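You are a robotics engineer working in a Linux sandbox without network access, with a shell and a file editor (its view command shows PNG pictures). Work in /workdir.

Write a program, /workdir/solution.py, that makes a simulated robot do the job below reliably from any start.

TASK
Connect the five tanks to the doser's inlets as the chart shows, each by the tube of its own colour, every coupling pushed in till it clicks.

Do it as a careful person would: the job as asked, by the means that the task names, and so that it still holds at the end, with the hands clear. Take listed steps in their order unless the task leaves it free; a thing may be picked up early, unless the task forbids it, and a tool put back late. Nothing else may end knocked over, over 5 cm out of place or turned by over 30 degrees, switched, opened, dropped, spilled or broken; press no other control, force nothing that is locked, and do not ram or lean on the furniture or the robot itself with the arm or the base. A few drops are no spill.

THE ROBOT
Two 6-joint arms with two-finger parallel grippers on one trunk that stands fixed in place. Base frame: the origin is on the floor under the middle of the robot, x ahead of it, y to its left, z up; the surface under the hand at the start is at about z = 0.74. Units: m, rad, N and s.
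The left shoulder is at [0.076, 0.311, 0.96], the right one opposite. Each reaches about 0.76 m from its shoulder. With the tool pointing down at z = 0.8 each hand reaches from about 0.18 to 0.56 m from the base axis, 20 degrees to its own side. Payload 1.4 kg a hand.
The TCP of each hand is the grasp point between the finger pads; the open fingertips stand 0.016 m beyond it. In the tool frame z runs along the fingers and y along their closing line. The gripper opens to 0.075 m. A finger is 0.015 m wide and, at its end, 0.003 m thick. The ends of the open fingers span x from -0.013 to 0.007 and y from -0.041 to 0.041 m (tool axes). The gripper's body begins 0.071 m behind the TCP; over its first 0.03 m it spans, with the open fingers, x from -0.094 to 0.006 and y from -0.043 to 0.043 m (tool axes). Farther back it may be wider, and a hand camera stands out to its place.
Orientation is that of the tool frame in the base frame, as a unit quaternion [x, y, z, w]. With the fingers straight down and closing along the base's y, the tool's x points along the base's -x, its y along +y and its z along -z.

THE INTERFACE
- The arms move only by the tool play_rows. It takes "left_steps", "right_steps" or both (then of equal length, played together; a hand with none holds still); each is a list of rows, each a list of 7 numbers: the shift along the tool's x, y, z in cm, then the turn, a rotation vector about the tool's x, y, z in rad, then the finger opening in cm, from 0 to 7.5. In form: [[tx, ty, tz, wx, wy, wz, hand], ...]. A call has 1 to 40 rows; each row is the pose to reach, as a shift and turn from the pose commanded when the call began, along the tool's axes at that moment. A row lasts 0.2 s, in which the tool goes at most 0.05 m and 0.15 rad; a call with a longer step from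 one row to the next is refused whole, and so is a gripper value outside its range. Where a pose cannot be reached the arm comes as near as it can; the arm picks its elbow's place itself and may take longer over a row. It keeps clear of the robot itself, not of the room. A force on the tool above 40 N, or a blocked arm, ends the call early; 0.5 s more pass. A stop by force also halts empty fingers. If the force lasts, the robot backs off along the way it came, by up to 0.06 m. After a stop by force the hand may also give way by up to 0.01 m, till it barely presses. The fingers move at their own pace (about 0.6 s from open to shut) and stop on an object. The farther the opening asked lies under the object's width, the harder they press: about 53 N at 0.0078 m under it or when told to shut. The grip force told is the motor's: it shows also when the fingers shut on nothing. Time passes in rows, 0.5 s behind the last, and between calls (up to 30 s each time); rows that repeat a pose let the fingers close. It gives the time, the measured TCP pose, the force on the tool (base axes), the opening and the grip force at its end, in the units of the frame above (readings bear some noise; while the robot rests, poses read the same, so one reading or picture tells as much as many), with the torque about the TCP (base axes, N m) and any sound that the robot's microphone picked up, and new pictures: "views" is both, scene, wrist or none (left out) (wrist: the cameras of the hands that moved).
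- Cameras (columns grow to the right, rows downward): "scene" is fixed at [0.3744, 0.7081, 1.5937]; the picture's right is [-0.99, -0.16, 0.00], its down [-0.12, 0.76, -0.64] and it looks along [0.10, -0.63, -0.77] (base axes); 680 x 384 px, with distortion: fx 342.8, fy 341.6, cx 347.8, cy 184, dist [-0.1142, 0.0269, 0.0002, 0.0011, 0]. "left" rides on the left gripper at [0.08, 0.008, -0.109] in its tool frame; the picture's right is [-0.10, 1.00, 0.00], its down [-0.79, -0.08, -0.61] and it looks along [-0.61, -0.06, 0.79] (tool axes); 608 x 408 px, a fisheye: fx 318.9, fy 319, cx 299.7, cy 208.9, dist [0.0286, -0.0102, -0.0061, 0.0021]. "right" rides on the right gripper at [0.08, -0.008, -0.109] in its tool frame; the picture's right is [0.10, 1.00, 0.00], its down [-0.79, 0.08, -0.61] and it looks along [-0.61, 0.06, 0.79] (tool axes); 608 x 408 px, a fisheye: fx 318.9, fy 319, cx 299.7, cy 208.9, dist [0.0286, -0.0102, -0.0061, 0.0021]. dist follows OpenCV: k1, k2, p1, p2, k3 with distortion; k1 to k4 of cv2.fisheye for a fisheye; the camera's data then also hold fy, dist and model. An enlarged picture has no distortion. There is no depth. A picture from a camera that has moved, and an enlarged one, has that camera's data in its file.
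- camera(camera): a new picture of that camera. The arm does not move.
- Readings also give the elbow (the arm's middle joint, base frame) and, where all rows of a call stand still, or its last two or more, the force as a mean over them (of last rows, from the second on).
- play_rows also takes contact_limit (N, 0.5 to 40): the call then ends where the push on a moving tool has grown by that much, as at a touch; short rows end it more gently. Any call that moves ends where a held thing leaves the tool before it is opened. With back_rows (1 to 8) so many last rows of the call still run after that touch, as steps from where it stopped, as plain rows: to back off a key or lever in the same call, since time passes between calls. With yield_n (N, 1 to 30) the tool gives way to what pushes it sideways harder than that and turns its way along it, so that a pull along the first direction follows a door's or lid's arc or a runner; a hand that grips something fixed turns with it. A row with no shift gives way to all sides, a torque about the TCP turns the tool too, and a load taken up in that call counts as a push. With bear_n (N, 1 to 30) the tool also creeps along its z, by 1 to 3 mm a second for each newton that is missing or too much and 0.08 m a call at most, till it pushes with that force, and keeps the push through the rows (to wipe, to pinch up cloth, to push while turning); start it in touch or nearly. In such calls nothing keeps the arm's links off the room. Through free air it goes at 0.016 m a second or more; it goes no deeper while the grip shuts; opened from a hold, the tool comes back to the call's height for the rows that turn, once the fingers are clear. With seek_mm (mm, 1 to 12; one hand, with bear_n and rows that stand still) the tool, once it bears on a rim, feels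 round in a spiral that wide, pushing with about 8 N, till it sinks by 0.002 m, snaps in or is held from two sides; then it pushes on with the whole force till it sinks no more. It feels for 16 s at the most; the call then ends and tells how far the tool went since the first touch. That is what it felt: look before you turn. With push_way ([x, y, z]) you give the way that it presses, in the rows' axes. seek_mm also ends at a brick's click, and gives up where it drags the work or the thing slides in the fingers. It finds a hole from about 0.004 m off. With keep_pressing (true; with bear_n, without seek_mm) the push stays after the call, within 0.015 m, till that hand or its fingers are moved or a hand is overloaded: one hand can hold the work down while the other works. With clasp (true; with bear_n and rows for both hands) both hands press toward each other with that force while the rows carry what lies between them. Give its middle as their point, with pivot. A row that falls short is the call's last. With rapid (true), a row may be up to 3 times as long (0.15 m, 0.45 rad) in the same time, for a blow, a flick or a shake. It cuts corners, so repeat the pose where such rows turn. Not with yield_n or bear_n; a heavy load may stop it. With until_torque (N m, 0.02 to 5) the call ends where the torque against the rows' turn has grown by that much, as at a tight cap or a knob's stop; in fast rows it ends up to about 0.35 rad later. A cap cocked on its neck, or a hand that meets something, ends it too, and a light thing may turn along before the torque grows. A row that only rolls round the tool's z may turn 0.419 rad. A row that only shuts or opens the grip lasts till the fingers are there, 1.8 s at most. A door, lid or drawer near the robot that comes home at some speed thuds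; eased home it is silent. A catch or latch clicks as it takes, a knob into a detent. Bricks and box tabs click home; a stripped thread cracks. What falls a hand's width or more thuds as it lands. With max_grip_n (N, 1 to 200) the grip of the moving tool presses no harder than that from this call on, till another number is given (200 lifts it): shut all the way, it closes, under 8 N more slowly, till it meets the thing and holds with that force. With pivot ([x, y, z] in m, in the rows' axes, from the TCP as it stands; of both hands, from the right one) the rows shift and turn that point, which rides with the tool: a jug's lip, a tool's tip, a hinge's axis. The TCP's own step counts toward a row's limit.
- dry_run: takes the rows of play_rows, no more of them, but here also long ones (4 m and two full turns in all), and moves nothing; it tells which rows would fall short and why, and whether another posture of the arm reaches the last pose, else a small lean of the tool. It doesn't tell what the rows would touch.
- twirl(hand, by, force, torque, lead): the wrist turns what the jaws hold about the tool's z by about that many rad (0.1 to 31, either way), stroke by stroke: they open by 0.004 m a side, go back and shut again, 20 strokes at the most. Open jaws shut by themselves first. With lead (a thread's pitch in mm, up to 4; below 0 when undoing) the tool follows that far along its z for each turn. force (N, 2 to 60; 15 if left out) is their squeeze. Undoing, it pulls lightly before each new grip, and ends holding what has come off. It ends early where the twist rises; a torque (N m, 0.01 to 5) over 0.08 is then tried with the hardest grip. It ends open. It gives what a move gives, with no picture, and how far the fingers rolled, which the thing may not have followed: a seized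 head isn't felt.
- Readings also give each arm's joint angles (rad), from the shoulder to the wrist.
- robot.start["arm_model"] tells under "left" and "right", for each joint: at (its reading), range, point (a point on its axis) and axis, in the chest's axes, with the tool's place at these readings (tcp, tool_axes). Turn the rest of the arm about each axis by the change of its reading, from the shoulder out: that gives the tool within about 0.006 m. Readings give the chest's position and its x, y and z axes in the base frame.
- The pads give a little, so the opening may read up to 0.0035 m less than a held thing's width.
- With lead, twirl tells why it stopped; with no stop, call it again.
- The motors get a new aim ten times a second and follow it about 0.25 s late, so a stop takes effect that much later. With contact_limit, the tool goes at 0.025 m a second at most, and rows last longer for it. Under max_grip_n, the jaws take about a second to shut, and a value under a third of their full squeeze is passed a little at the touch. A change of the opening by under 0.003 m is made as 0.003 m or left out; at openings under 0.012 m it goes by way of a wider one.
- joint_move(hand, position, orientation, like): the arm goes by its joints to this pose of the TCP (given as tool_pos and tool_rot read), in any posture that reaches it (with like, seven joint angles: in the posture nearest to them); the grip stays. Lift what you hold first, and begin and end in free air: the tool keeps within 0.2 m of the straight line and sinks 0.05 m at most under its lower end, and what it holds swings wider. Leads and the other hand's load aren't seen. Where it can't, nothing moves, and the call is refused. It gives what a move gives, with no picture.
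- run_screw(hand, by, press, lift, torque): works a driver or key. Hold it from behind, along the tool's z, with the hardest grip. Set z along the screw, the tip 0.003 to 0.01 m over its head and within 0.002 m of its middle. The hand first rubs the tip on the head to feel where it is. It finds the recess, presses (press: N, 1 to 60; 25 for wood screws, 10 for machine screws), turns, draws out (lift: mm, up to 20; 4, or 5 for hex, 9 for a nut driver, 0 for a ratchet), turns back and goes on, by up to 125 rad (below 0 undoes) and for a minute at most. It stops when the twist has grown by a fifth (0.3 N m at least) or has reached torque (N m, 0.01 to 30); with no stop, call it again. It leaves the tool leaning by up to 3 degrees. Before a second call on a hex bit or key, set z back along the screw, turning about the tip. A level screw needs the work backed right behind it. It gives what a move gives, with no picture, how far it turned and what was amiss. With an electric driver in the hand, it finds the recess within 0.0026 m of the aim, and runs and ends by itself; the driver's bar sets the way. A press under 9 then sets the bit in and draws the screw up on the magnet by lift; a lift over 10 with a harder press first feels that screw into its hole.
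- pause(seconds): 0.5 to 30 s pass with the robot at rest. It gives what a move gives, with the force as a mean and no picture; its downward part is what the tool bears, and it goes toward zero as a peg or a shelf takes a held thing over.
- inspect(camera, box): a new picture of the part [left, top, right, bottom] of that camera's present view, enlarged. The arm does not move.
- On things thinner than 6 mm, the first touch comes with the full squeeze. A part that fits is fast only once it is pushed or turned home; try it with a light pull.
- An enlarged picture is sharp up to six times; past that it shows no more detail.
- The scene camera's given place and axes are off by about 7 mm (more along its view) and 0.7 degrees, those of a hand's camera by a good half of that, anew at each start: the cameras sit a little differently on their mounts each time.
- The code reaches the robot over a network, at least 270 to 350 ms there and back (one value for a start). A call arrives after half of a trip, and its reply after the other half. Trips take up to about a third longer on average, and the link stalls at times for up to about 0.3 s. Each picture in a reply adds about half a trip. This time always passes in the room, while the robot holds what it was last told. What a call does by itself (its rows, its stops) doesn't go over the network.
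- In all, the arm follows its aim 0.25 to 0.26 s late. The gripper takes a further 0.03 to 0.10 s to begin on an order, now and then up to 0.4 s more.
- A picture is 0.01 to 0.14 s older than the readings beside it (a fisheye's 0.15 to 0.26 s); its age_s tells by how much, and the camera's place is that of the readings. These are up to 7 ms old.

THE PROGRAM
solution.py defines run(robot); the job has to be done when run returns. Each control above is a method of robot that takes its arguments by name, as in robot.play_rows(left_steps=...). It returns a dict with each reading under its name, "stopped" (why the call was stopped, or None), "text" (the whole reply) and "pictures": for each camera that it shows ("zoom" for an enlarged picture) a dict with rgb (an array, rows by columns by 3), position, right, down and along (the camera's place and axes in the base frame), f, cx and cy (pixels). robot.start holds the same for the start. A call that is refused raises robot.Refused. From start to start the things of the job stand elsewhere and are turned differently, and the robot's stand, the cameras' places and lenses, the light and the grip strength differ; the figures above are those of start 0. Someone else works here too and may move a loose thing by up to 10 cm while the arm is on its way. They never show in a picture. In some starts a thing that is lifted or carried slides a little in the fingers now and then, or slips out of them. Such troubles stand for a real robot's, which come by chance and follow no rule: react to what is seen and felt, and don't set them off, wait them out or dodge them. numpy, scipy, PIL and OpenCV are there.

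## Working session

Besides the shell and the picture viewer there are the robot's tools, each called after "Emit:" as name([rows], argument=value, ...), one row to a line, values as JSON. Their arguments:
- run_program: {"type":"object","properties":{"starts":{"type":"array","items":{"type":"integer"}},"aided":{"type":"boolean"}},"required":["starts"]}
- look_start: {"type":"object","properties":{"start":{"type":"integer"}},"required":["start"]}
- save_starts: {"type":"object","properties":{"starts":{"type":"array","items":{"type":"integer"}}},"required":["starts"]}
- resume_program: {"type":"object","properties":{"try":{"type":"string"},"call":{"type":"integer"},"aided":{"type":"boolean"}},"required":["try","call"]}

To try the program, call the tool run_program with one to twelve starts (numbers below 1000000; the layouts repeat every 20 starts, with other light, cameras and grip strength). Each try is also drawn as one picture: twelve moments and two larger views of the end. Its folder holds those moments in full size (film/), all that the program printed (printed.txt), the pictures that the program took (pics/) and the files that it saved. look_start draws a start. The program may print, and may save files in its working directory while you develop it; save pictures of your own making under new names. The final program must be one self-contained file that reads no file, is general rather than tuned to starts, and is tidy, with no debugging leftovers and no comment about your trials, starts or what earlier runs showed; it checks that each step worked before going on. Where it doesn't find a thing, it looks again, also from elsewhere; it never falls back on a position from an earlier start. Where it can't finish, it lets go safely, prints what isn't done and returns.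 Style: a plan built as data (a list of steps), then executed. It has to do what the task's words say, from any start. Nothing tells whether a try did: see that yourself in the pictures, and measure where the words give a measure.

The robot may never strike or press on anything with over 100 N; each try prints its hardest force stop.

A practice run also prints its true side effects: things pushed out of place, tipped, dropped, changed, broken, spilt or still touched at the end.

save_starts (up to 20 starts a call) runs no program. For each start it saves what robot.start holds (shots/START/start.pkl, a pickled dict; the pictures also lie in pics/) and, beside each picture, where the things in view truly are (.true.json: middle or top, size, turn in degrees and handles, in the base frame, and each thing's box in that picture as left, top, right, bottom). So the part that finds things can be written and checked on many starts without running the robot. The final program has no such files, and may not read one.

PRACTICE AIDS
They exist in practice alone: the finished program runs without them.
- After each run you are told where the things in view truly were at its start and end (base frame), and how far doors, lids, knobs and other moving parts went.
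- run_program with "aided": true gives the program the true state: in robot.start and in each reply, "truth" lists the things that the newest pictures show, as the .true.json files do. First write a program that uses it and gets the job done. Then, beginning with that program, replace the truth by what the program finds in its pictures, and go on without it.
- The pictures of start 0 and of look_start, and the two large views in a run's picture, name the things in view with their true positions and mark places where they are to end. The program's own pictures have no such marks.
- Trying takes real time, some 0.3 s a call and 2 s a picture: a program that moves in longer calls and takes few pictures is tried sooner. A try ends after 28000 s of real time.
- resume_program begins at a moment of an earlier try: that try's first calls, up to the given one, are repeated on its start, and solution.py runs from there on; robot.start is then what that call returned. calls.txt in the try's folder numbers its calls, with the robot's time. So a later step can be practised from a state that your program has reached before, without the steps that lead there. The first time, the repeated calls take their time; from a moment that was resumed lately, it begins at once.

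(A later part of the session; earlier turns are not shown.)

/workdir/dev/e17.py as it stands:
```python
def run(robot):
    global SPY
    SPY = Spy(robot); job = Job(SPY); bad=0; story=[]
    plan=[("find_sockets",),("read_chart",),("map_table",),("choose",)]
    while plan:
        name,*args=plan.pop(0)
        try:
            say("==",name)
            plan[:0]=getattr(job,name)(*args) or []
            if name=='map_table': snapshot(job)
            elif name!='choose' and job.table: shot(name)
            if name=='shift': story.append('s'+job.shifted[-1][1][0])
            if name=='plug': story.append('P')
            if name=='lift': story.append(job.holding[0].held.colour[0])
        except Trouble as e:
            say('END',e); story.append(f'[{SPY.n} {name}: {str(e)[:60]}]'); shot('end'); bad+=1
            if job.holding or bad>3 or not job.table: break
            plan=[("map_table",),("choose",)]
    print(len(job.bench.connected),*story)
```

View /workdir/tmp/a.jpg

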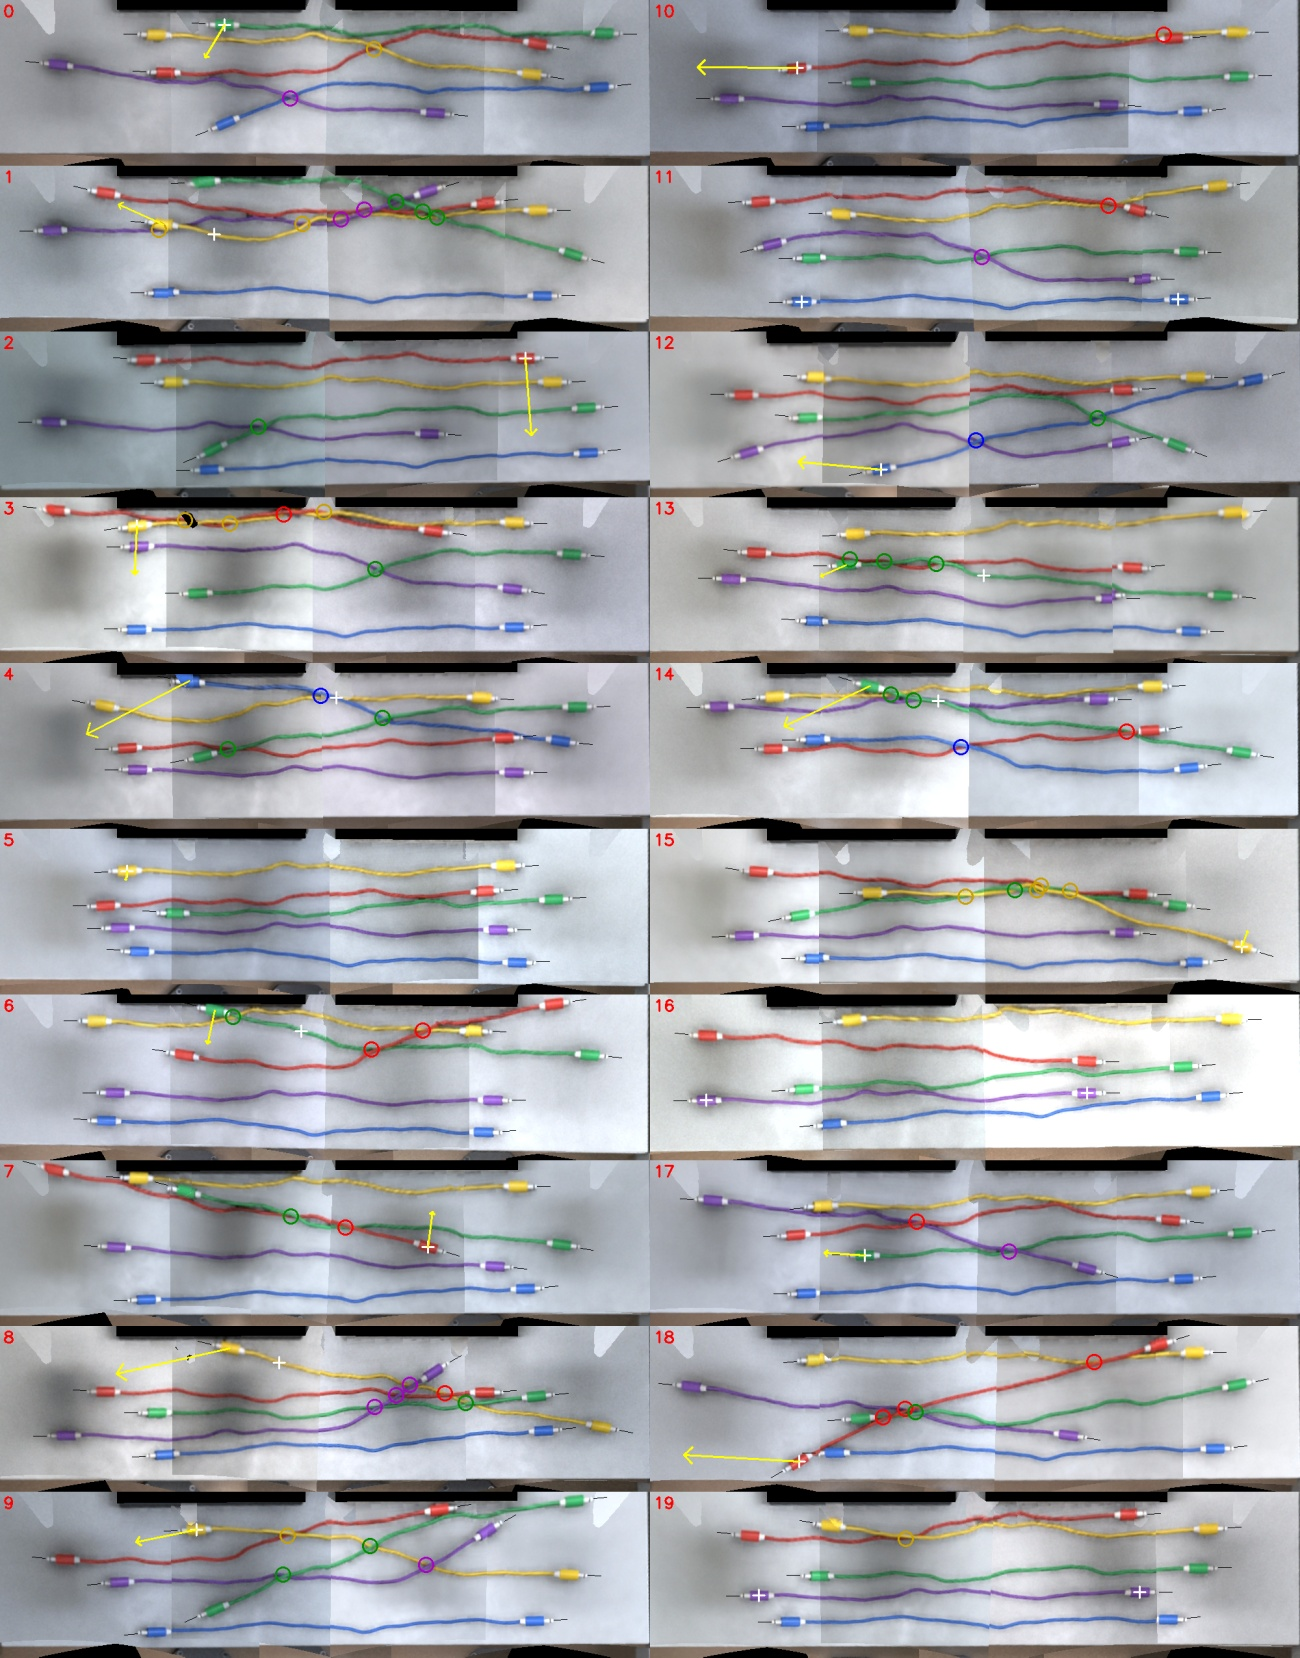

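```bash
cd /workdir && wc -l src/*.py dev/wrap.py dev/e17.py && cat src/a_base.py src/b_calib.py
```

```text
  288 src/a_base.py
  164 src/b_calib.py
  126 src/c_rig.py
  102 src/d_bench.py
   52 src/d_chart.py
  117 src/e_map.py
  141 src/f_sight.py
  111 src/g_grasp.py
   64 src/g_order.py
  276 src/h_job.py
   76 dev/wrap.py
   19 dev/e17.py
 1536 total
"""Connects five tanks to a doser's inlets as the chart shows.

The arms are soft and their readings are off by degrees, so each one is first
calibrated on the two rows of sockets, and every grasp and every push is then
aimed with the hand's own camera. A tube is always carried by both of its ends,
because a free end springs over the edge of the table.
"""
import itertools
from dataclasses import dataclass, replace

import cv2
import numpy as np
from scipy.ndimage import gaussian_filter1d, map_coordinates
from scipy.optimize import least_squares, linear_sum_assignment
from scipy.sparse import coo_matrix
from scipy.sparse.csgraph import dijkstra
from scipy.spatial.transform import Rotation

# The equipment (m).
TABLE = 0.74
SOCKET_HEIGHT = 0.05
PITCH = {"rack": 0.052, "doser": 0.050}
SLEEVE_RADIUS, SLEEVE_HALF, BEVEL, STEM, CONE = 0.0075, 0.014, 0.0008, 0.014, 0.008
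# The stem, the cone and the tube as balls on a sleeve's axis: place and radius.
BEYOND_SLEEVE = [(0.015, 0.0035), (0.018, 0.0035), (0.022, 0.0035), (0.026, 0.0035), (-0.015, 0.005),
                 (-0.018, 0.0048), (-0.022, 0.0042), (-0.026, 0.004), (-0.031, 0.004)]
TUBE_RADIUS, TUBE_LENGTH = 0.0025, 0.585
# Boxes round the rack and the doser: from and to what depth behind the face, half width, top.
BODIES = {"rack": [(0.0, 0.09, 0.14, 0.82), (0.012, 0.09, 0.128, 0.91), (0.035, 0.062, 0.12, 0.925)],
          "doser": [(0.0, 0.16, 0.135, 0.862), (0.02, 0.16, 0.12, 0.877)]}
# The front of the robot's own trunk, as two corners.
TRUNK = np.array([[-0.2, -0.5, 0.0], [0.172, 0.5, 0.875]])
# Colour: hue, its tolerance (degrees) and the least saturation.
COLOURS = {"red": (3, 16, 0.42), "yellow": (50, 17, 0.42), "green": (135, 38, 0.30),
           "blue": (216, 24, 0.30), "purple": (283, 34, 0.26)}

# The arms, joint by joint from the shoulder out.
JOINTS = [0, 1, 3, 4, 5, 6]
STIFFNESS = np.array([80.0, 80.0, 80.0, 10.0, 10.0, 10.0])
FRICTION = np.array([0.005, 0.015, 0.014, 0.014, 0.010, 0.006])
# Within these limits an arm neither folds onto its own shoulder nor stretches out straight.
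ROOM = np.array([[-2.0, 2.0], [-0.7, 2.0], [0.4, 2.72], [-2.0, 2.0], [0.0, 3.1], [-2.1, 2.1]])
ELBOW_UP = np.array([0.0, 0.5, 1.8, 0.7, 1.57, 0.0])
# Spread of an arm's errors: joints, base shift and tilt, camera shift and turn.
ERROR_SPREAD = np.array([0.04] * 6 + [0.008, 0.004, 0.004] + [0.005] * 2 + [0.005] * 3 + [0.007] * 3)
FINGER_END = np.array([0.003, 0.0015, 0.0145])
# The tilt at which the gripper clears the tanks while it plugs, and a sleeve's place in the tool frame then.
PLUG_TILT = np.radians(47)
HELD = np.array([-0.001, 0.0, 0.014])
FINGERTIP = 0.016
HOVER = 0.05
# A stem first touches the face this far under its hole, where the camera sees over the sleeve.
DIP = 0.012
# Where it then tries the hole, to the left and up, and the forces (N) of such a touch.
SEARCH = 0.001 * np.array([(0, 0)] * 3 + [(0, 2.5), (0, -2.5), (2.5, 0), (-2.5, 0), (0, 5), (0, -5)])
TOUCH = 2, 4, 6, 7, 7, 7
# The pushes that click it home: each one's force, how deep the stem must be in for it, and by how many degrees the
# hand rocks for it, since a stem that is not level jams half way.
THRUSTS = (24, 0.0015, 0), (26, 0.004, 5), (26, 0.004, -3), (28, 0.004, 9), (32, 0.004, 2)
TILTS = PLUG_TILT - 3 * np.pi / 180, PLUG_TILT + 14 * np.pi / 180
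# The way a tube is lifted: how far before the face, z, the share of its length between the hands, the ends' yaw.
LIFT = (0.11, 0.80, 0.95, 90), (0.21, 0.81, 0.88, 65), (0.24, 0.97, 0.86, 60)
# Ends are put down no farther right than this y, and no farther left than this from the middle of the bench.
SIDE_LIMITS = -0.50, 0.44
ROW_OF = {"left": "rack", "right": "doser"}

# Where the hands look for the sockets from: x, y between them, z and tilt (degrees).
SEARCH_VIEWS = [(0.32, 0.10, 0.94, 45), (0.33, 0.20, 0.92, 47), (0.33, 0.0, 0.92, 47), (0.35, 0.10, 0.90, 52),
                (0.32, -0.10, 0.94, 45), (0.32, 0.30, 0.94, 45)]
# For each hand: how far before the face, y from the middle of its own row, z, yaw and tilt (degrees).
CALIBRATION_VIEWS = [((0.11, 0.0, 0.87, 0, 50), (0.11, 0.0, 0.87, 0, 50)),
                     ((0.15, 0.20, 0.92, -25, 47), (0.13, 0.22, 0.91, 15, 47)),
                     ((0.14, 0.04, 0.98, 0, 20), (0.14, 0.02, 0.98, 0, 20)),
                     ((0.13, -0.24, 0.91, -15, 47), (0.15, -0.20, 0.92, 25, 47)),
                     ((0.18, -0.12, 0.95, -5, 32), (0.18, -0.10, 0.95, 10, 32))]

# Where the right hand looks at the chart from: how far before the face, y from the middle of the bench, and z.
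CHART_VIEWS = [(0.07, -0.13, 1.02), (0.07, -0.17, 1.04), (0.07, -0.08, 1.0), (0.05, -0.24, 1.06), (0.08, -0.13, 0.96)]

X, Y, Z = np.eye(3)
DEG = np.pi / 180
DOWN = np.diag([-1.0, 1.0, -1.0])


class Trouble(Exception):
    """A step did not work."""


# ---------------------------------------------------------------- geometry

def unit(v):
    return v / (np.linalg.norm(v, axis=-1, keepdims=True) + 1e-12)


def rot(vector):
    return cv2.Rodrigues(np.asarray(vector, float))[0]


def rotvec(matrix):
    return Rotation.from_matrix(matrix).as_rotvec()


def heading(yaw):
    return np.array([np.cos(yaw), np.sin(yaw), 0.0])


def pose_of(point, yaw=0.0, tilt=0.0, lean=0.0):
    """A pose is a place and three angles: the fingers point down, tip forward
    by the tilt and sideways by the lean, and forward is the yaw's heading."""
    return np.array([*point, yaw, tilt, lean], float)


def axes_of(pose):
    return rot(Z * pose[3]) @ rot(X * pose[5]) @ rot(-Y * pose[4]) @ DOWN


def angles_of(axes):
    yaw, lean, back = Rotation.from_matrix(axes @ DOWN).as_euler("ZXY")
    return yaw, -back, lean


def placing(local, point, yaw, tilt=0.0, lean=0.0):
    """The pose that brings a point of the tool frame to a point of the room."""
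    pose = pose_of(point, yaw, tilt, lean)
    pose[:3] -= axes_of(pose) @ local
    return pose


class Arm:
    """Kinematics, calibration and state of one arm."""

    def __init__(self, name, start):
        model, chest = start["arm_model"][name], np.array(start["chest position"])
        self.name = name
        self.side = 1 if name == "left" else -1
        self.axis = unit(np.array(model["axis"])[JOINTS])
        self.point = np.array(model["point"])[JOINTS] + chest
        self.at = np.array(model["at"])[JOINTS]
        self.range = np.array(model["range"])[JOINTS]
        self.tcp = np.array(model["tcp"]) + chest
        self.tool = Rotation.from_matrix(np.array(model["tool_axes"]).T).as_matrix()
        self.error = np.zeros(len(ERROR_SPREAD))
        self.read(start)
        self.command = self.q.copy()
        self.opening = self.width
        self.held = None
        self.balance = np.ones(3, np.float32)
        self.hidden = None
        picture = start["pictures"][name]
        place, axes = self.chain(self.q)[:2]
        camera = np.array([picture["right"], picture["down"], picture["along"]]).T
        self.mount = axes.T @ (picture["position"] - place), Rotation.from_matrix(axes.T @ camera).as_matrix()
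        self.lens = picture

    def read(self, reply):
        self.q = np.array(reply[self.name + "_joint angles"])[JOINTS]
        self.width = reply[self.name + "_width"]
        self.force = np.array(reply[self.name + "_contact_force"])

    @property
    def holds(self):
        return self.held is not None and -0.0038 < self.width - 2 * self.held.radius < 0.001

    def chain(self, q):
        """The tool's place and axes and the joints' axes and points, as the robot reckons them."""
        turn, shift, axes, points = np.eye(3), np.zeros(3), [], []
        for axis, point, angle in zip(self.axis, self.point, q - self.at):
            axes.append(turn @ axis)
            points.append(turn @ point + shift)
            step = rot(axis * angle)
            shift = shift + turn @ (point - step @ point)
            turn = turn @ step
        return turn @ self.tcp + shift, turn @ self.tool, np.array(axes), np.array(points)

    def frame(self, q):
        """The same as they truly are."""
        place, tool, axes, points = self.chain(q + self.error[:6])
        tilt, foot = rot([*self.error[9:11], 0.0]), self.point[0]
        origin = foot + self.error[6:9]
        return tilt @ (place - foot) + origin, tilt @ tool, axes @ tilt.T, (points - foot) @ tilt.T + origin

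    def pose(self, q=None):
        place, tool = self.frame(self.q if q is None else q)[:2]
        return pose_of(place, *angles_of(tool))

    def locate(self, local):
        place, tool = self.frame(self.q)[:2]
        return place + tool @ local

    def jacobian(self, q, point):
        axes, points = self.frame(q)[2:]
        return np.c_[np.cross(axes, point - points), axes].T

    def solve(self, pose, seed=None):
        """The joint readings at a pose, or None if it is out of reach."""
        goal = axes_of(pose)
        if seed is None:
            bearing = np.arctan2(*(pose[:3] - self.point[0])[1::-1])
            seed = ELBOW_UP + self.side * np.array([-bearing, 0, 0, 0, 0, pose[3] - bearing])
        q = np.array(seed)
        for _ in range(30):
            place, tool, axes, points = self.frame(q)
            miss = np.r_[pose[:3] - place, rotvec(goal @ tool.T)]
            if np.abs(miss).max() < 1e-5:
                return q
            slope = np.c_[np.cross(axes, place - points), axes].T
            q = q + np.clip(np.linalg.solve(slope.T @ slope + 1e-6 * np.eye(6), slope.T @ miss), -0.4, 0.4)
        return None

    def reaches(self, pose, margin=0.04):
        q = self.solve(pose)
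        return q is not None and all(np.all((q > limits[:, 0] + margin) & (q < limits[:, 1] - margin))
                                     for limits in (self.range, ROOM))

    def nearest(self, pose):
        """The pose, drawn in toward the shoulder till it is within reach."""
        easy = np.r_[max(pose[0], 0.34), self.side * 0.3, 0.9, pose[3:]]
        return next((step for step in np.linspace(pose, easy, 25) if self.reaches(step)), easy)


class View:
    """A picture of a hand's camera, placed by the arm's calibration."""

    def __init__(self, arm, picture):
        self.arm, self.q, self.width = arm, arm.q.copy(), arm.width
        self.raw = picture["rgb"]
        self.focal = np.array([picture["f"], picture.get("fy", picture["f"])])
        self.centre = np.array([picture["cx"], picture["cy"]])
        self.fisheye = np.array(picture["dist"]) if picture.get("model") == "fisheye" else None
        self.whole = self if self.fisheye is not None else View(arm, arm.lens)
        self.place()

    def place(self):
        self.tcp, self.tool = self.arm.frame(self.q)[:2]
        self.eye = self.tcp + self.tool @ (self.arm.mount[0] + self.arm.error[11:14])
        self.axes = self.tool @ rot(self.arm.error[14:17]) @ self.arm.mount[1]

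    @property
    def rgb(self):
        return self.raw * self.arm.balance

    def bend(self, angle):
        return 1 + np.polyval([*self.fisheye[::-1], 0], angle ** 2)

    def project(self, points):
        local = (points - self.eye) @ self.axes
        if self.fisheye is None:
            return local[..., :2] / local[..., 2:] * self.focal + self.centre
        off = np.hypot(local[..., 0], local[..., 1]) + 1e-12
        angle = np.minimum(np.arctan2(off, local[..., 2]), 1.4)
        return local[..., :2] * (angle * self.bend(angle) / off)[..., None] * self.focal + self.centre

    def rays(self, pixels):
        flat = (np.asarray(pixels, float) - self.centre) / self.focal
        if self.fisheye is None:
            return unit(np.concatenate([flat, np.ones_like(flat[..., :1])], -1)) @ self.axes.T
        angle = off = np.linalg.norm(flat, axis=-1, keepdims=True) + 1e-12
        for _ in range(8):
            angle = off / self.bend(angle)
        return np.concatenate([flat * np.sin(angle) / off, np.cos(angle)], -1) @ self.axes.T

    def sample(self, points, image=None, outside=0):
        """The picture's values at a grid of points of the room."""
        pixels = self.project(points).astype(np.float32)
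        return cv2.remap(self.rgb if image is None else image, pixels[..., 0], pixels[..., 1],
                         cv2.INTER_LINEAR, borderValue=outside)

    def sees(self, points):
        """Which of a grid of points lie in the picture, and not behind the open fingers."""
        inside = self.sample(points, np.ones(self.raw.shape[:2], np.float32)) > 0.99
        return inside & (self.whole.sample(points, self.arm.hidden, 1) < 0.5)


def grid(origin, down, across, rows, columns):
    return origin + np.multiply.outer(rows, down)[:, None] + np.multiply.outer(columns, across)[None]


def colour_labels(rgb, strength=1.0):
    """For each pixel the number of its tube colour, or -1. With less strength, paler colours count too."""
    hue, saturation, value = cv2.split(cv2.cvtColor(rgb.astype(np.float32) / 255, cv2.COLOR_RGB2HSV))
    labels = np.full(hue.shape, -1)
    for number, (middle, tolerance, least) in enumerate(COLOURS.values()):
        labels[(np.abs((hue - middle + 180) % 360 - 180) < tolerance) & (saturation > strength * least) & (value > 0.16)] = number
    return labels


def disc(diameter):
    return cv2.getStructuringElement(cv2.MORPH_ELLIPSE, (diameter, diameter))


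# ------------------------------------------------------------- calibration

class Row:
    """Five sockets on a level line, counted from the left as the robot faces them."""

    def __init__(self, kind, middle):
        self.kind = kind
        self.values = np.array([*middle, 0.0])
        self.give = 0.002  # how far behind the face a touching stem seems to be

    @property
    def middle(self):
        return self.values[:3]

    @property
    def yaw(self):
        return self.values[3]

    @property
    def inward(self):
        return heading(self.yaw)

    @property
    def leftward(self):
        return heading(self.yaw + np.pi / 2)

    @property
    def sockets(self):
        return self.middle + np.outer(2 - np.arange(5), self.leftward) * PITCH[self.kind]

    def local(self, points):
        """Depth behind the face, distance to the left of the middle, and height."""
        return (points - self.middle * [1, 1, 0]) @ rot(Z * self.yaw)


def dark_spots(view):
    """The middles of small round spots that are darker than all around them."""
    grey = cv2.GaussianBlur(view.rgb.mean(2), (0, 0), 0.6)
    spots = []
    for size in (9, 15, 23):
        depth = 1 - grey / (cv2.morphologyEx(grey, cv2.MORPH_CLOSE, disc(size)) + 1)
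        count, labels, stats, _ = cv2.connectedComponentsWithStats((depth > 0.28).astype(np.uint8))
        for k in range(1, count):
            left, top, wide, high, area = stats[k]
            if not 8 < area < 300:
                continue
            pixels = np.argwhere(labels[top:top + high, left:left + wide] == k) + [top, left]
            spread = np.linalg.eigvalsh(np.cov(pixels.T, bias=True) + np.eye(2) / 12)
            if area > 0.95 * 4 * np.pi * np.sqrt(spread.prod()) and spread[0] > 0.25 * spread[1]:
                spot = np.average(pixels, 0, depth[tuple(pixels.T)] - 0.2)[::-1]
                if all(np.linalg.norm(spot - other) > 3 for other in spots):
                    spots.append(spot)
    return np.array(spots).reshape(-1, 2)


def label_colours(view, sockets):
    """The share of each colour in the label over each socket."""
    shares = []
    for socket in sockets:
        patch = view.sample(grid(socket, Z, Y, np.linspace(0.012, 0.024, 12), np.linspace(-0.016, 0.016, 24)))
        shares.append(np.bincount(colour_labels(patch).ravel() + 1, minlength=6)[1:] / patch[..., 0].size)
    return np.array(shares)


def socket_rows(view, spots):
    """Rows of five evenly spaced holes: their kind, places and pixels."""
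    rays, found = view.rays(spots), []
    for first, last in itertools.permutations(range(len(spots)), 2):
        if rays[first, 1] - rays[last, 1] < 0.2:
            continue
        in_line = np.flatnonzero(np.abs(rays @ unit(np.cross(rays[first], rays[last]))) < 0.004)
        for middle in in_line if len(in_line) >= 5 else ():
            share = np.linalg.lstsq(rays[[first, last]].T, rays[middle], rcond=None)[0]
            if share.min() < 0.1:
                continue
            ends = rays[[first, last]] * share[:, None]
            ends *= 4 * np.mean(list(PITCH.values())) / np.linalg.norm(ends[0] - ends[1])
            places = view.eye + np.linspace(*ends, 5)
            apart = np.linalg.norm(view.project(places)[:, None] - spots, axis=2)
            square = np.abs(ends[0] - ends[1])[[0, 2]].max() < 0.05
            if apart.min(1).max() < 1.0 and square and abs(places[2, 2] - TABLE - SOCKET_HEIGHT) < 0.045:
                kind = "rack" if (label_colours(view, places).max(1) > 0.2).sum() >= 3 else "doser"
                found.append((kind, places, spots[apart.argmin(1)]))
    return found


def learn_hand(arm, views):
    """Sets the camera's white balance and the mask of the open hand; gives the pixels of the finger ends."""
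    pixels = views[0].raw[20:140, 150:450].reshape(-1, 3)
    grey = np.median(pixels[pixels.sum(1) > np.median(pixels.sum(1))], 0)
    arm.balance = (grey.mean() / grey).astype(np.float32)
    brightest = np.max([view.raw.mean(2) / np.percentile(view.raw, 85) for view in views], 0).astype(np.float32)
    view, ends = views[0], []
    parts = cv2.connectedComponents((brightest < 0.6).astype(np.uint8))[1]
    arm.hidden = cv2.dilate((np.isin(parts, parts[-1]) & (parts > 0)).astype(np.float32), disc(7))
    for side in (-1, 1):
        guess = view.project(view.tcp + view.tool @ finger_end(side, view.width))
        steps = np.arange(-36, 36, 0.25, dtype=np.float32)
        across, down = np.meshgrid(steps + np.float32(guess[0]), steps + np.float32(guess[1]))
        patch = cv2.remap(brightest, across, down, cv2.INTER_LINEAR)
        dark = patch < (np.percentile(patch, 3) + np.median(patch)) / 2
        _, labels, stats, _ = cv2.connectedComponentsWithStats(dark.astype(np.uint8))
        finger = labels == 1 + stats[1:, 4].argmax()
        end = finger & (down < down[finger].min() + 4)
        ends.append([across[end].mean(), down[end].mean()])
    return np.array(ends)


def finger_end(side, width):
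    return (FINGER_END + [0, width / 2, 0]) * [1, side, 1]


def adjust(arms, rows, sightings, fingers):
    """Fits both arms' errors and both rows' places to all sightings; gives the typical miss in pixels."""
    size = len(ERROR_SPREAD)

    def misses(values):
        for k, arm in enumerate(arms):
            arm.error = values[k * size:(k + 1) * size]
        for row, part in zip(rows.values(), values[2 * size:].reshape(-1, 4)):
            row.values = part
        seen = []
        for view, row, numbers, pixels in sightings:
            view.place()
            seen.append(view.project(row.sockets[numbers]) - pixels)
        for view, pixels in fingers:
            view.place()
            ends = np.array([finger_end(side, view.width) for side in (-1, 1)])
            seen.append(2 * (view.project(view.tcp + ends @ view.tool.T) - pixels))
        seen = np.concatenate(seen).ravel() / 0.6
        expected = [arm.error / ERROR_SPREAD for arm in arms]
        expected += [[(row.middle[2] - TABLE - SOCKET_HEIGHT) / 0.0005, row.yaw / 0.02] for row in rows.values()]
        return np.r_[np.sign(seen) * np.sqrt(2 * (np.hypot(1, seen) - 1)), np.concatenate(expected)]

    first = np.concatenate([arm.error for arm in arms] + [row.values for row in rows.values()])
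    fit = least_squares(misses, first, method="lm", x_scale=0.01, ftol=1e-4, max_nfev=1500)
    return 0.6 * np.median(np.abs(misses(fit.x)[:-2 * size - 4]))


def calibrate(arms, views, found):
    """Calibrates the arms from views with open hands; found lists the whole rows seen in them."""
    rows = {kind: Row(kind, np.median([places[2] for _, k, places, _ in found if k == kind], 0)) for kind in PITCH}
    sightings = [(view, rows[kind], np.arange(5), pixels) for view, kind, places, pixels in found
                 if np.linalg.norm(places[2] - rows[kind].middle) < 0.08]
    fingers = []
    for arm in arms:
        own = [view for view in views if view.arm is arm]
        fingers.append((own[0], learn_hand(arm, own)))
    miss = adjust(arms, rows, sightings, fingers)
    spots = [dark_spots(view) for view in views]
    for within in (6, 3):
        sightings = []
        for (view, seen), row in itertools.product(zip(views, spots), rows.values()):
            view.place()
            apart = np.linalg.norm(view.project(row.sockets)[:, None] - seen, axis=2)
            numbers = np.flatnonzero(apart.min(1, initial=within) < within)
            if len(numbers) >= 2:
                sightings.append((view, row, numbers, seen[apart[numbers].argmin(1)]))
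        miss = adjust(arms, rows, sightings, fingers)
    for view in views:
        view.place()
    return rows, miss
```

```bash
cd /workdir && cat src/c_rig.py src/d_bench.py
```

```text
# ------------------------------------------------------------------ motion

class Rig:
    """The robot's controls, in terms of true poses."""

    def __init__(self, robot):
        self.robot = robot
        self.arms = [Arm(name, robot.start) for name in ("left", "right")]

    def other(self, arm):
        return self.arms[arm is self.arms[0]]

    def call(self, control, **arguments):
        try:
            reply = getattr(self.robot, control)(**arguments)
        except self.robot.Refused as refusal:
            raise Trouble(f"a call was refused: {refusal}")
        if "clock" in reply:
            for arm in self.arms:
                arm.read(reply)
        return reply

    def play(self, paths, **options):
        """Runs each arm through its list of joint commands."""
        for arm, path in paths.items():
            place, tool = arm.chain(arm.command)[:2]
            options[arm.name + "_steps"] = [
                np.r_[100 * (goal - place) @ tool, rotvec(tool.T @ axes), 100 * arm.opening].tolist()
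                for goal, axes, _, _ in map(arm.chain, path)]
        reply = self.call("play_rows", **options)
        for arm, path in paths.items():
            arm.command = arm.q.copy() if reply["stopped"] else path[-1]
        if "out of reach" in reply["text"]:
            for arm in paths:
                self.reset(arm)
            raise Trouble("a pose was out of reach")
        return reply

    def reset(self, arm):
        """Makes the measured pose the commanded one."""
        place, tool = arm.chain(arm.q)[:2]
        arm.command = arm.q.copy()
        self.call("joint_move", hand=arm.name, position=place.tolist(), like=np.insert(arm.q, 2, 0).tolist(),
                  orientation=Rotation.from_matrix(tool).as_quat().tolist())

    def run(self, paths, **options):
        """The same for paths of any length, with rows put in between where a step is too long."""
        paths, parts = {arm: np.array([arm.command, *path]) for arm, path in paths.items()}, 1
        for arm, path in paths.items():
            tools = [arm.chain(q)[:2] for q in path]
            parts = np.maximum(parts, [np.ceil(max(np.linalg.norm(b[0] - a[0]) / 0.045, np.linalg.norm(rotvec(a[1].T @ b[1])) / 0.135))
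                                       for a, b in itertools.pairwise(tools)]).astype(int)
        paths = {arm: np.concatenate([np.linspace(*path[k:k + 2], count + 1)[1:] for k, count in enumerate(parts)])
                 for arm, path in paths.items()}
        for first in range(0, parts.sum(), 40):
            reply = self.play({arm: path[first:first + 40] for arm, path in paths.items()}, **options)
            if reply["stopped"]:
                break
        return reply

    def move(self, goals, pace=0.04):
        if stopped := self.run(self.lines(goals, pace))["stopped"]:
            raise Trouble(stopped)

    def lower(self, poses):
        """Brings the hands down to poses at the table, the last stretch one at a time and by touch."""
        self.move({arm: pose + pose_of(0.006 * Z) for arm, pose in poses.items()}, 0.007)
        for arm, pose in poses.items():
            for limit in (6, 10):
                self.run(self.lines({arm: pose - pose_of(0.014 * Z)}, 0.0025), contact_limit=limit)
                if arm.pose()[2] < pose[2] + 0.003:
                    break

    def lines(self, goals, pace):
        """The commands that move the hands together on straight lines, leading each joint by its friction."""
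        starts = {arm: arm.pose(arm.command) for arm in goals}
        changes = [goal - starts[arm] for arm, goal in goals.items()]
        count = 1 + int(max(max(np.linalg.norm(c[:3]) / pace, np.abs(c[3:]).sum() / (3 * pace)) for c in changes))
        paths = {}
        for arm, goal in goals.items():
            path = [arm.q]
            for pose in np.linspace(starts[arm], goal, count + 1)[1:]:
                if (q := arm.solve(pose, path[-1])) is None:
                    if (q := arm.solve(goal)) is None:
                        raise Trouble(f"the {arm.name} hand cannot reach {goal[:3].round(2)}")
                    path = np.linspace(arm.q, q, count + 1)
                    break
                path.append(q)
            lead = 0.7 * FRICTION * np.clip(np.diff(path, axis=0) / 0.003, -1, 1)
            paths[arm] = np.clip(path[1:] + lead, *arm.range.T)
        return paths

    def settle(self, goals, tolerance=0.001, tries=4):
        """Works the hands to their poses against the joints' friction."""
        for _ in range(tries):
            paths = {}
            for arm, pose in goals.items():
                goal, off = arm.solve(pose, arm.q), pose - arm.pose()
                if goal is not None and max(np.linalg.norm(off[:3]), 0.07 * np.abs(off[3:]).max()) > tolerance:
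                    way = np.sign(goal - arm.q)
                    command = goal + way * np.maximum((arm.command - arm.q) * way, 0.7 * FRICTION)
                    command = np.where(np.abs(goal - arm.q) < 0.0015, arm.command, command)
                    paths[arm] = [np.clip(command, *arm.range.T)] * 2
            if not paths:
                return
            self.run(paths)

    def grip(self, openings):
        for arm, opening in openings.items():
            arm.opening = opening
        self.run({arm: [arm.command] * 4 for arm in openings})

    def look(self, arms):
        reply = self.run({arm: [arm.command] for arm in arms}, views="wrist")
        return [View(arm, reply["pictures"][arm.name]) for arm in arms]

    def zoom(self, arm, point, size):
        """An enlarged view, that wide at the point."""
        view = View(arm, arm.lens)
        limit = np.array(view.raw.shape[1::-1])
        half = min(size / 2 / np.linalg.norm(point - view.eye) * view.focal[0], limit[1] / 2 - 1)
        middle = np.clip(view.project(point), half, limit - half)
        box = np.r_[middle - half, middle + half].astype(int).tolist()
        return View(arm, self.call("inspect", camera=arm.name, box=box)["pictures"]["zoom"])


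# --------------------------------------------------------------- the bench

class Bench:
    """The rack, the doser and the couplings that are plugged into them."""

    def __init__(self, rows):
        self.rows = rows
        self.face, self.middle, _ = np.mean([row.middle for row in rows.values()], 0)
        self.numbers = {}
        self.plugged = set()

    def socket(self, colour, kind):
        return self.rows[kind].sockets[self.numbers[colour, kind]]

    def boxes(self):
        """Each solid thing as its row and its least and greatest depth, side and height."""
        for kind, row in self.rows.items():
            for near, far, half, top in BODIES[kind]:
                yield row, np.array([near, -half, TABLE]), np.array([far, half, top])
        yield Row("trunk", np.zeros(3)), *TRUNK
        for colour, kind in self.plugged:
            row = self.rows[kind]
            socket = row.local(self.socket(colour, kind))
            yield row, socket - [0.055, SLEEVE_RADIUS, SLEEVE_RADIUS], socket + [0, SLEEVE_RADIUS, SLEEVE_RADIUS]

    def encloses(self, colour, points, margin=1):
        """Which points the loop that this tube makes when connected runs round or, with a margin, close by."""
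        left, right = (self.socket(colour, kind)[1] for kind in PITCH)
        back = self.face - points[..., 0]
        half = (left - right) / 2 * np.sqrt(1 - np.clip((back - 0.08) / 0.19, 0, 1) ** 2)
        return np.abs(points[..., 1] - (left + right) / 2) < half + margin * np.where(back > 0.06, 0.008, 0.03)

    def holds(self, point):
        """Whether an end may be put down there."""
        return 0.04 < self.face - point[0] < 0.185 and SIDE_LIMITS[0] < point[1] < self.middle + SIDE_LIMITS[1]

    @property
    def connected(self):
        return [colour for colour in COLOURS if all((colour, kind) in self.plugged for kind in PITCH)]

    def clearance(self, arm, pose, opening, margin):
        """How far the hand stays from solid things; below zero also where its joints lack that margin."""
        if not arm.reaches(pose, margin):
            return -1.0
        least, points = 1.0, hand_points(arm, pose, opening)
        for row, low, high in self.boxes():
            out = np.abs(row.local(points) - (low + high) / 2) - (high - low) / 2
            least = min(least, (np.linalg.norm(np.maximum(out, 0), axis=1) + np.minimum(out.max(1), 0)).min())
        return least

    def hides(self, eye, points):
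        hidden = np.zeros(points.shape[:-1], bool)
        for row, low, high in itertools.islice(self.boxes(), sum(map(len, BODIES.values()))):
            start, ray = row.local(eye), row.local(points) - row.local(eye) + 1e-9
            cuts = (np.array([low - [0, 0.005, 0], high + 0.005]) - start)[:, None, None] / ray
            hidden |= cuts.min(0).max(-1) < np.minimum(cuts.max(0).min(-1), 1.001)
        return hidden


def hand_points(arm, pose, opening):
    """Points on the outside of the fingers, the gripper, the camera and the wrist's motor."""
    place, tool, axes, _ = arm.frame(arm.solve(pose))
    sections = np.r_[np.linspace([0.016, -0.013, opening / 2 + 0.003], [-0.071, -0.094, 0.043], 10),
                     np.linspace([-0.085, -0.094, 0.043], [-0.14, -0.094, 0.043], 4)]
    local = [[x, side * half, z] for z, front, half in sections
             for x in np.linspace(front, 0.007, 5) for side in (-1, 0, 1)]
    local += [arm.mount[0] + [0.012, side * 0.015, 0] for side in (-1, 0, 1)]
    wrist = place + tool @ [-0.044, 0, -0.1665]
    outward = axes[4] * np.sign(axes[4] @ (wrist - arm.point[0]))
    motor = wrist + np.outer([0, 0.04, 0.07, 0.10], outward) + 0.03 * tool[:, 2]
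    return np.r_[place + np.array(local) @ tool.T, motor]


def survey(rig):
    """Finds the two rows of sockets and calibrates the arms on them."""
    views, found = [], []

    def look_from(poses):
        rig.move({arm: arm.nearest(pose) for arm, pose in zip(rig.arms, poses)})
        for view in rig.look(rig.arms):
            views.append(view)
            found.extend((view, *row) for row in socket_rows(view, dark_spots(view)))

    for arm in rig.arms:
        rig.reset(arm)
    rig.grip({arm: 0.075 for arm in rig.arms})
    for x, y, z, tilt in SEARCH_VIEWS:
        look_from([pose_of([x, y + arm.side * 0.175, z], 0, tilt * DEG) for arm in rig.arms])
        if {kind for _, kind, _, _ in found} == set(PITCH):
            break
    else:
        raise Trouble("the rack and the doser were not both found")
    middles = [np.median([places[2] for _, k, places, _ in found if k == kind], 0) for kind in PITCH]
    for spots in CALIBRATION_VIEWS:
        look_from([pose_of([middle[0] - back, middle[1] + y, z], yaw * DEG, tilt * DEG)
                   for middle, (back, y, z, yaw, tilt) in zip(middles, spots)])
    rows, miss = calibrate(rig.arms, views, found)
    if miss > 1.0:
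        raise Trouble("the arms could not be calibrated")
    return Bench(rows), views
```

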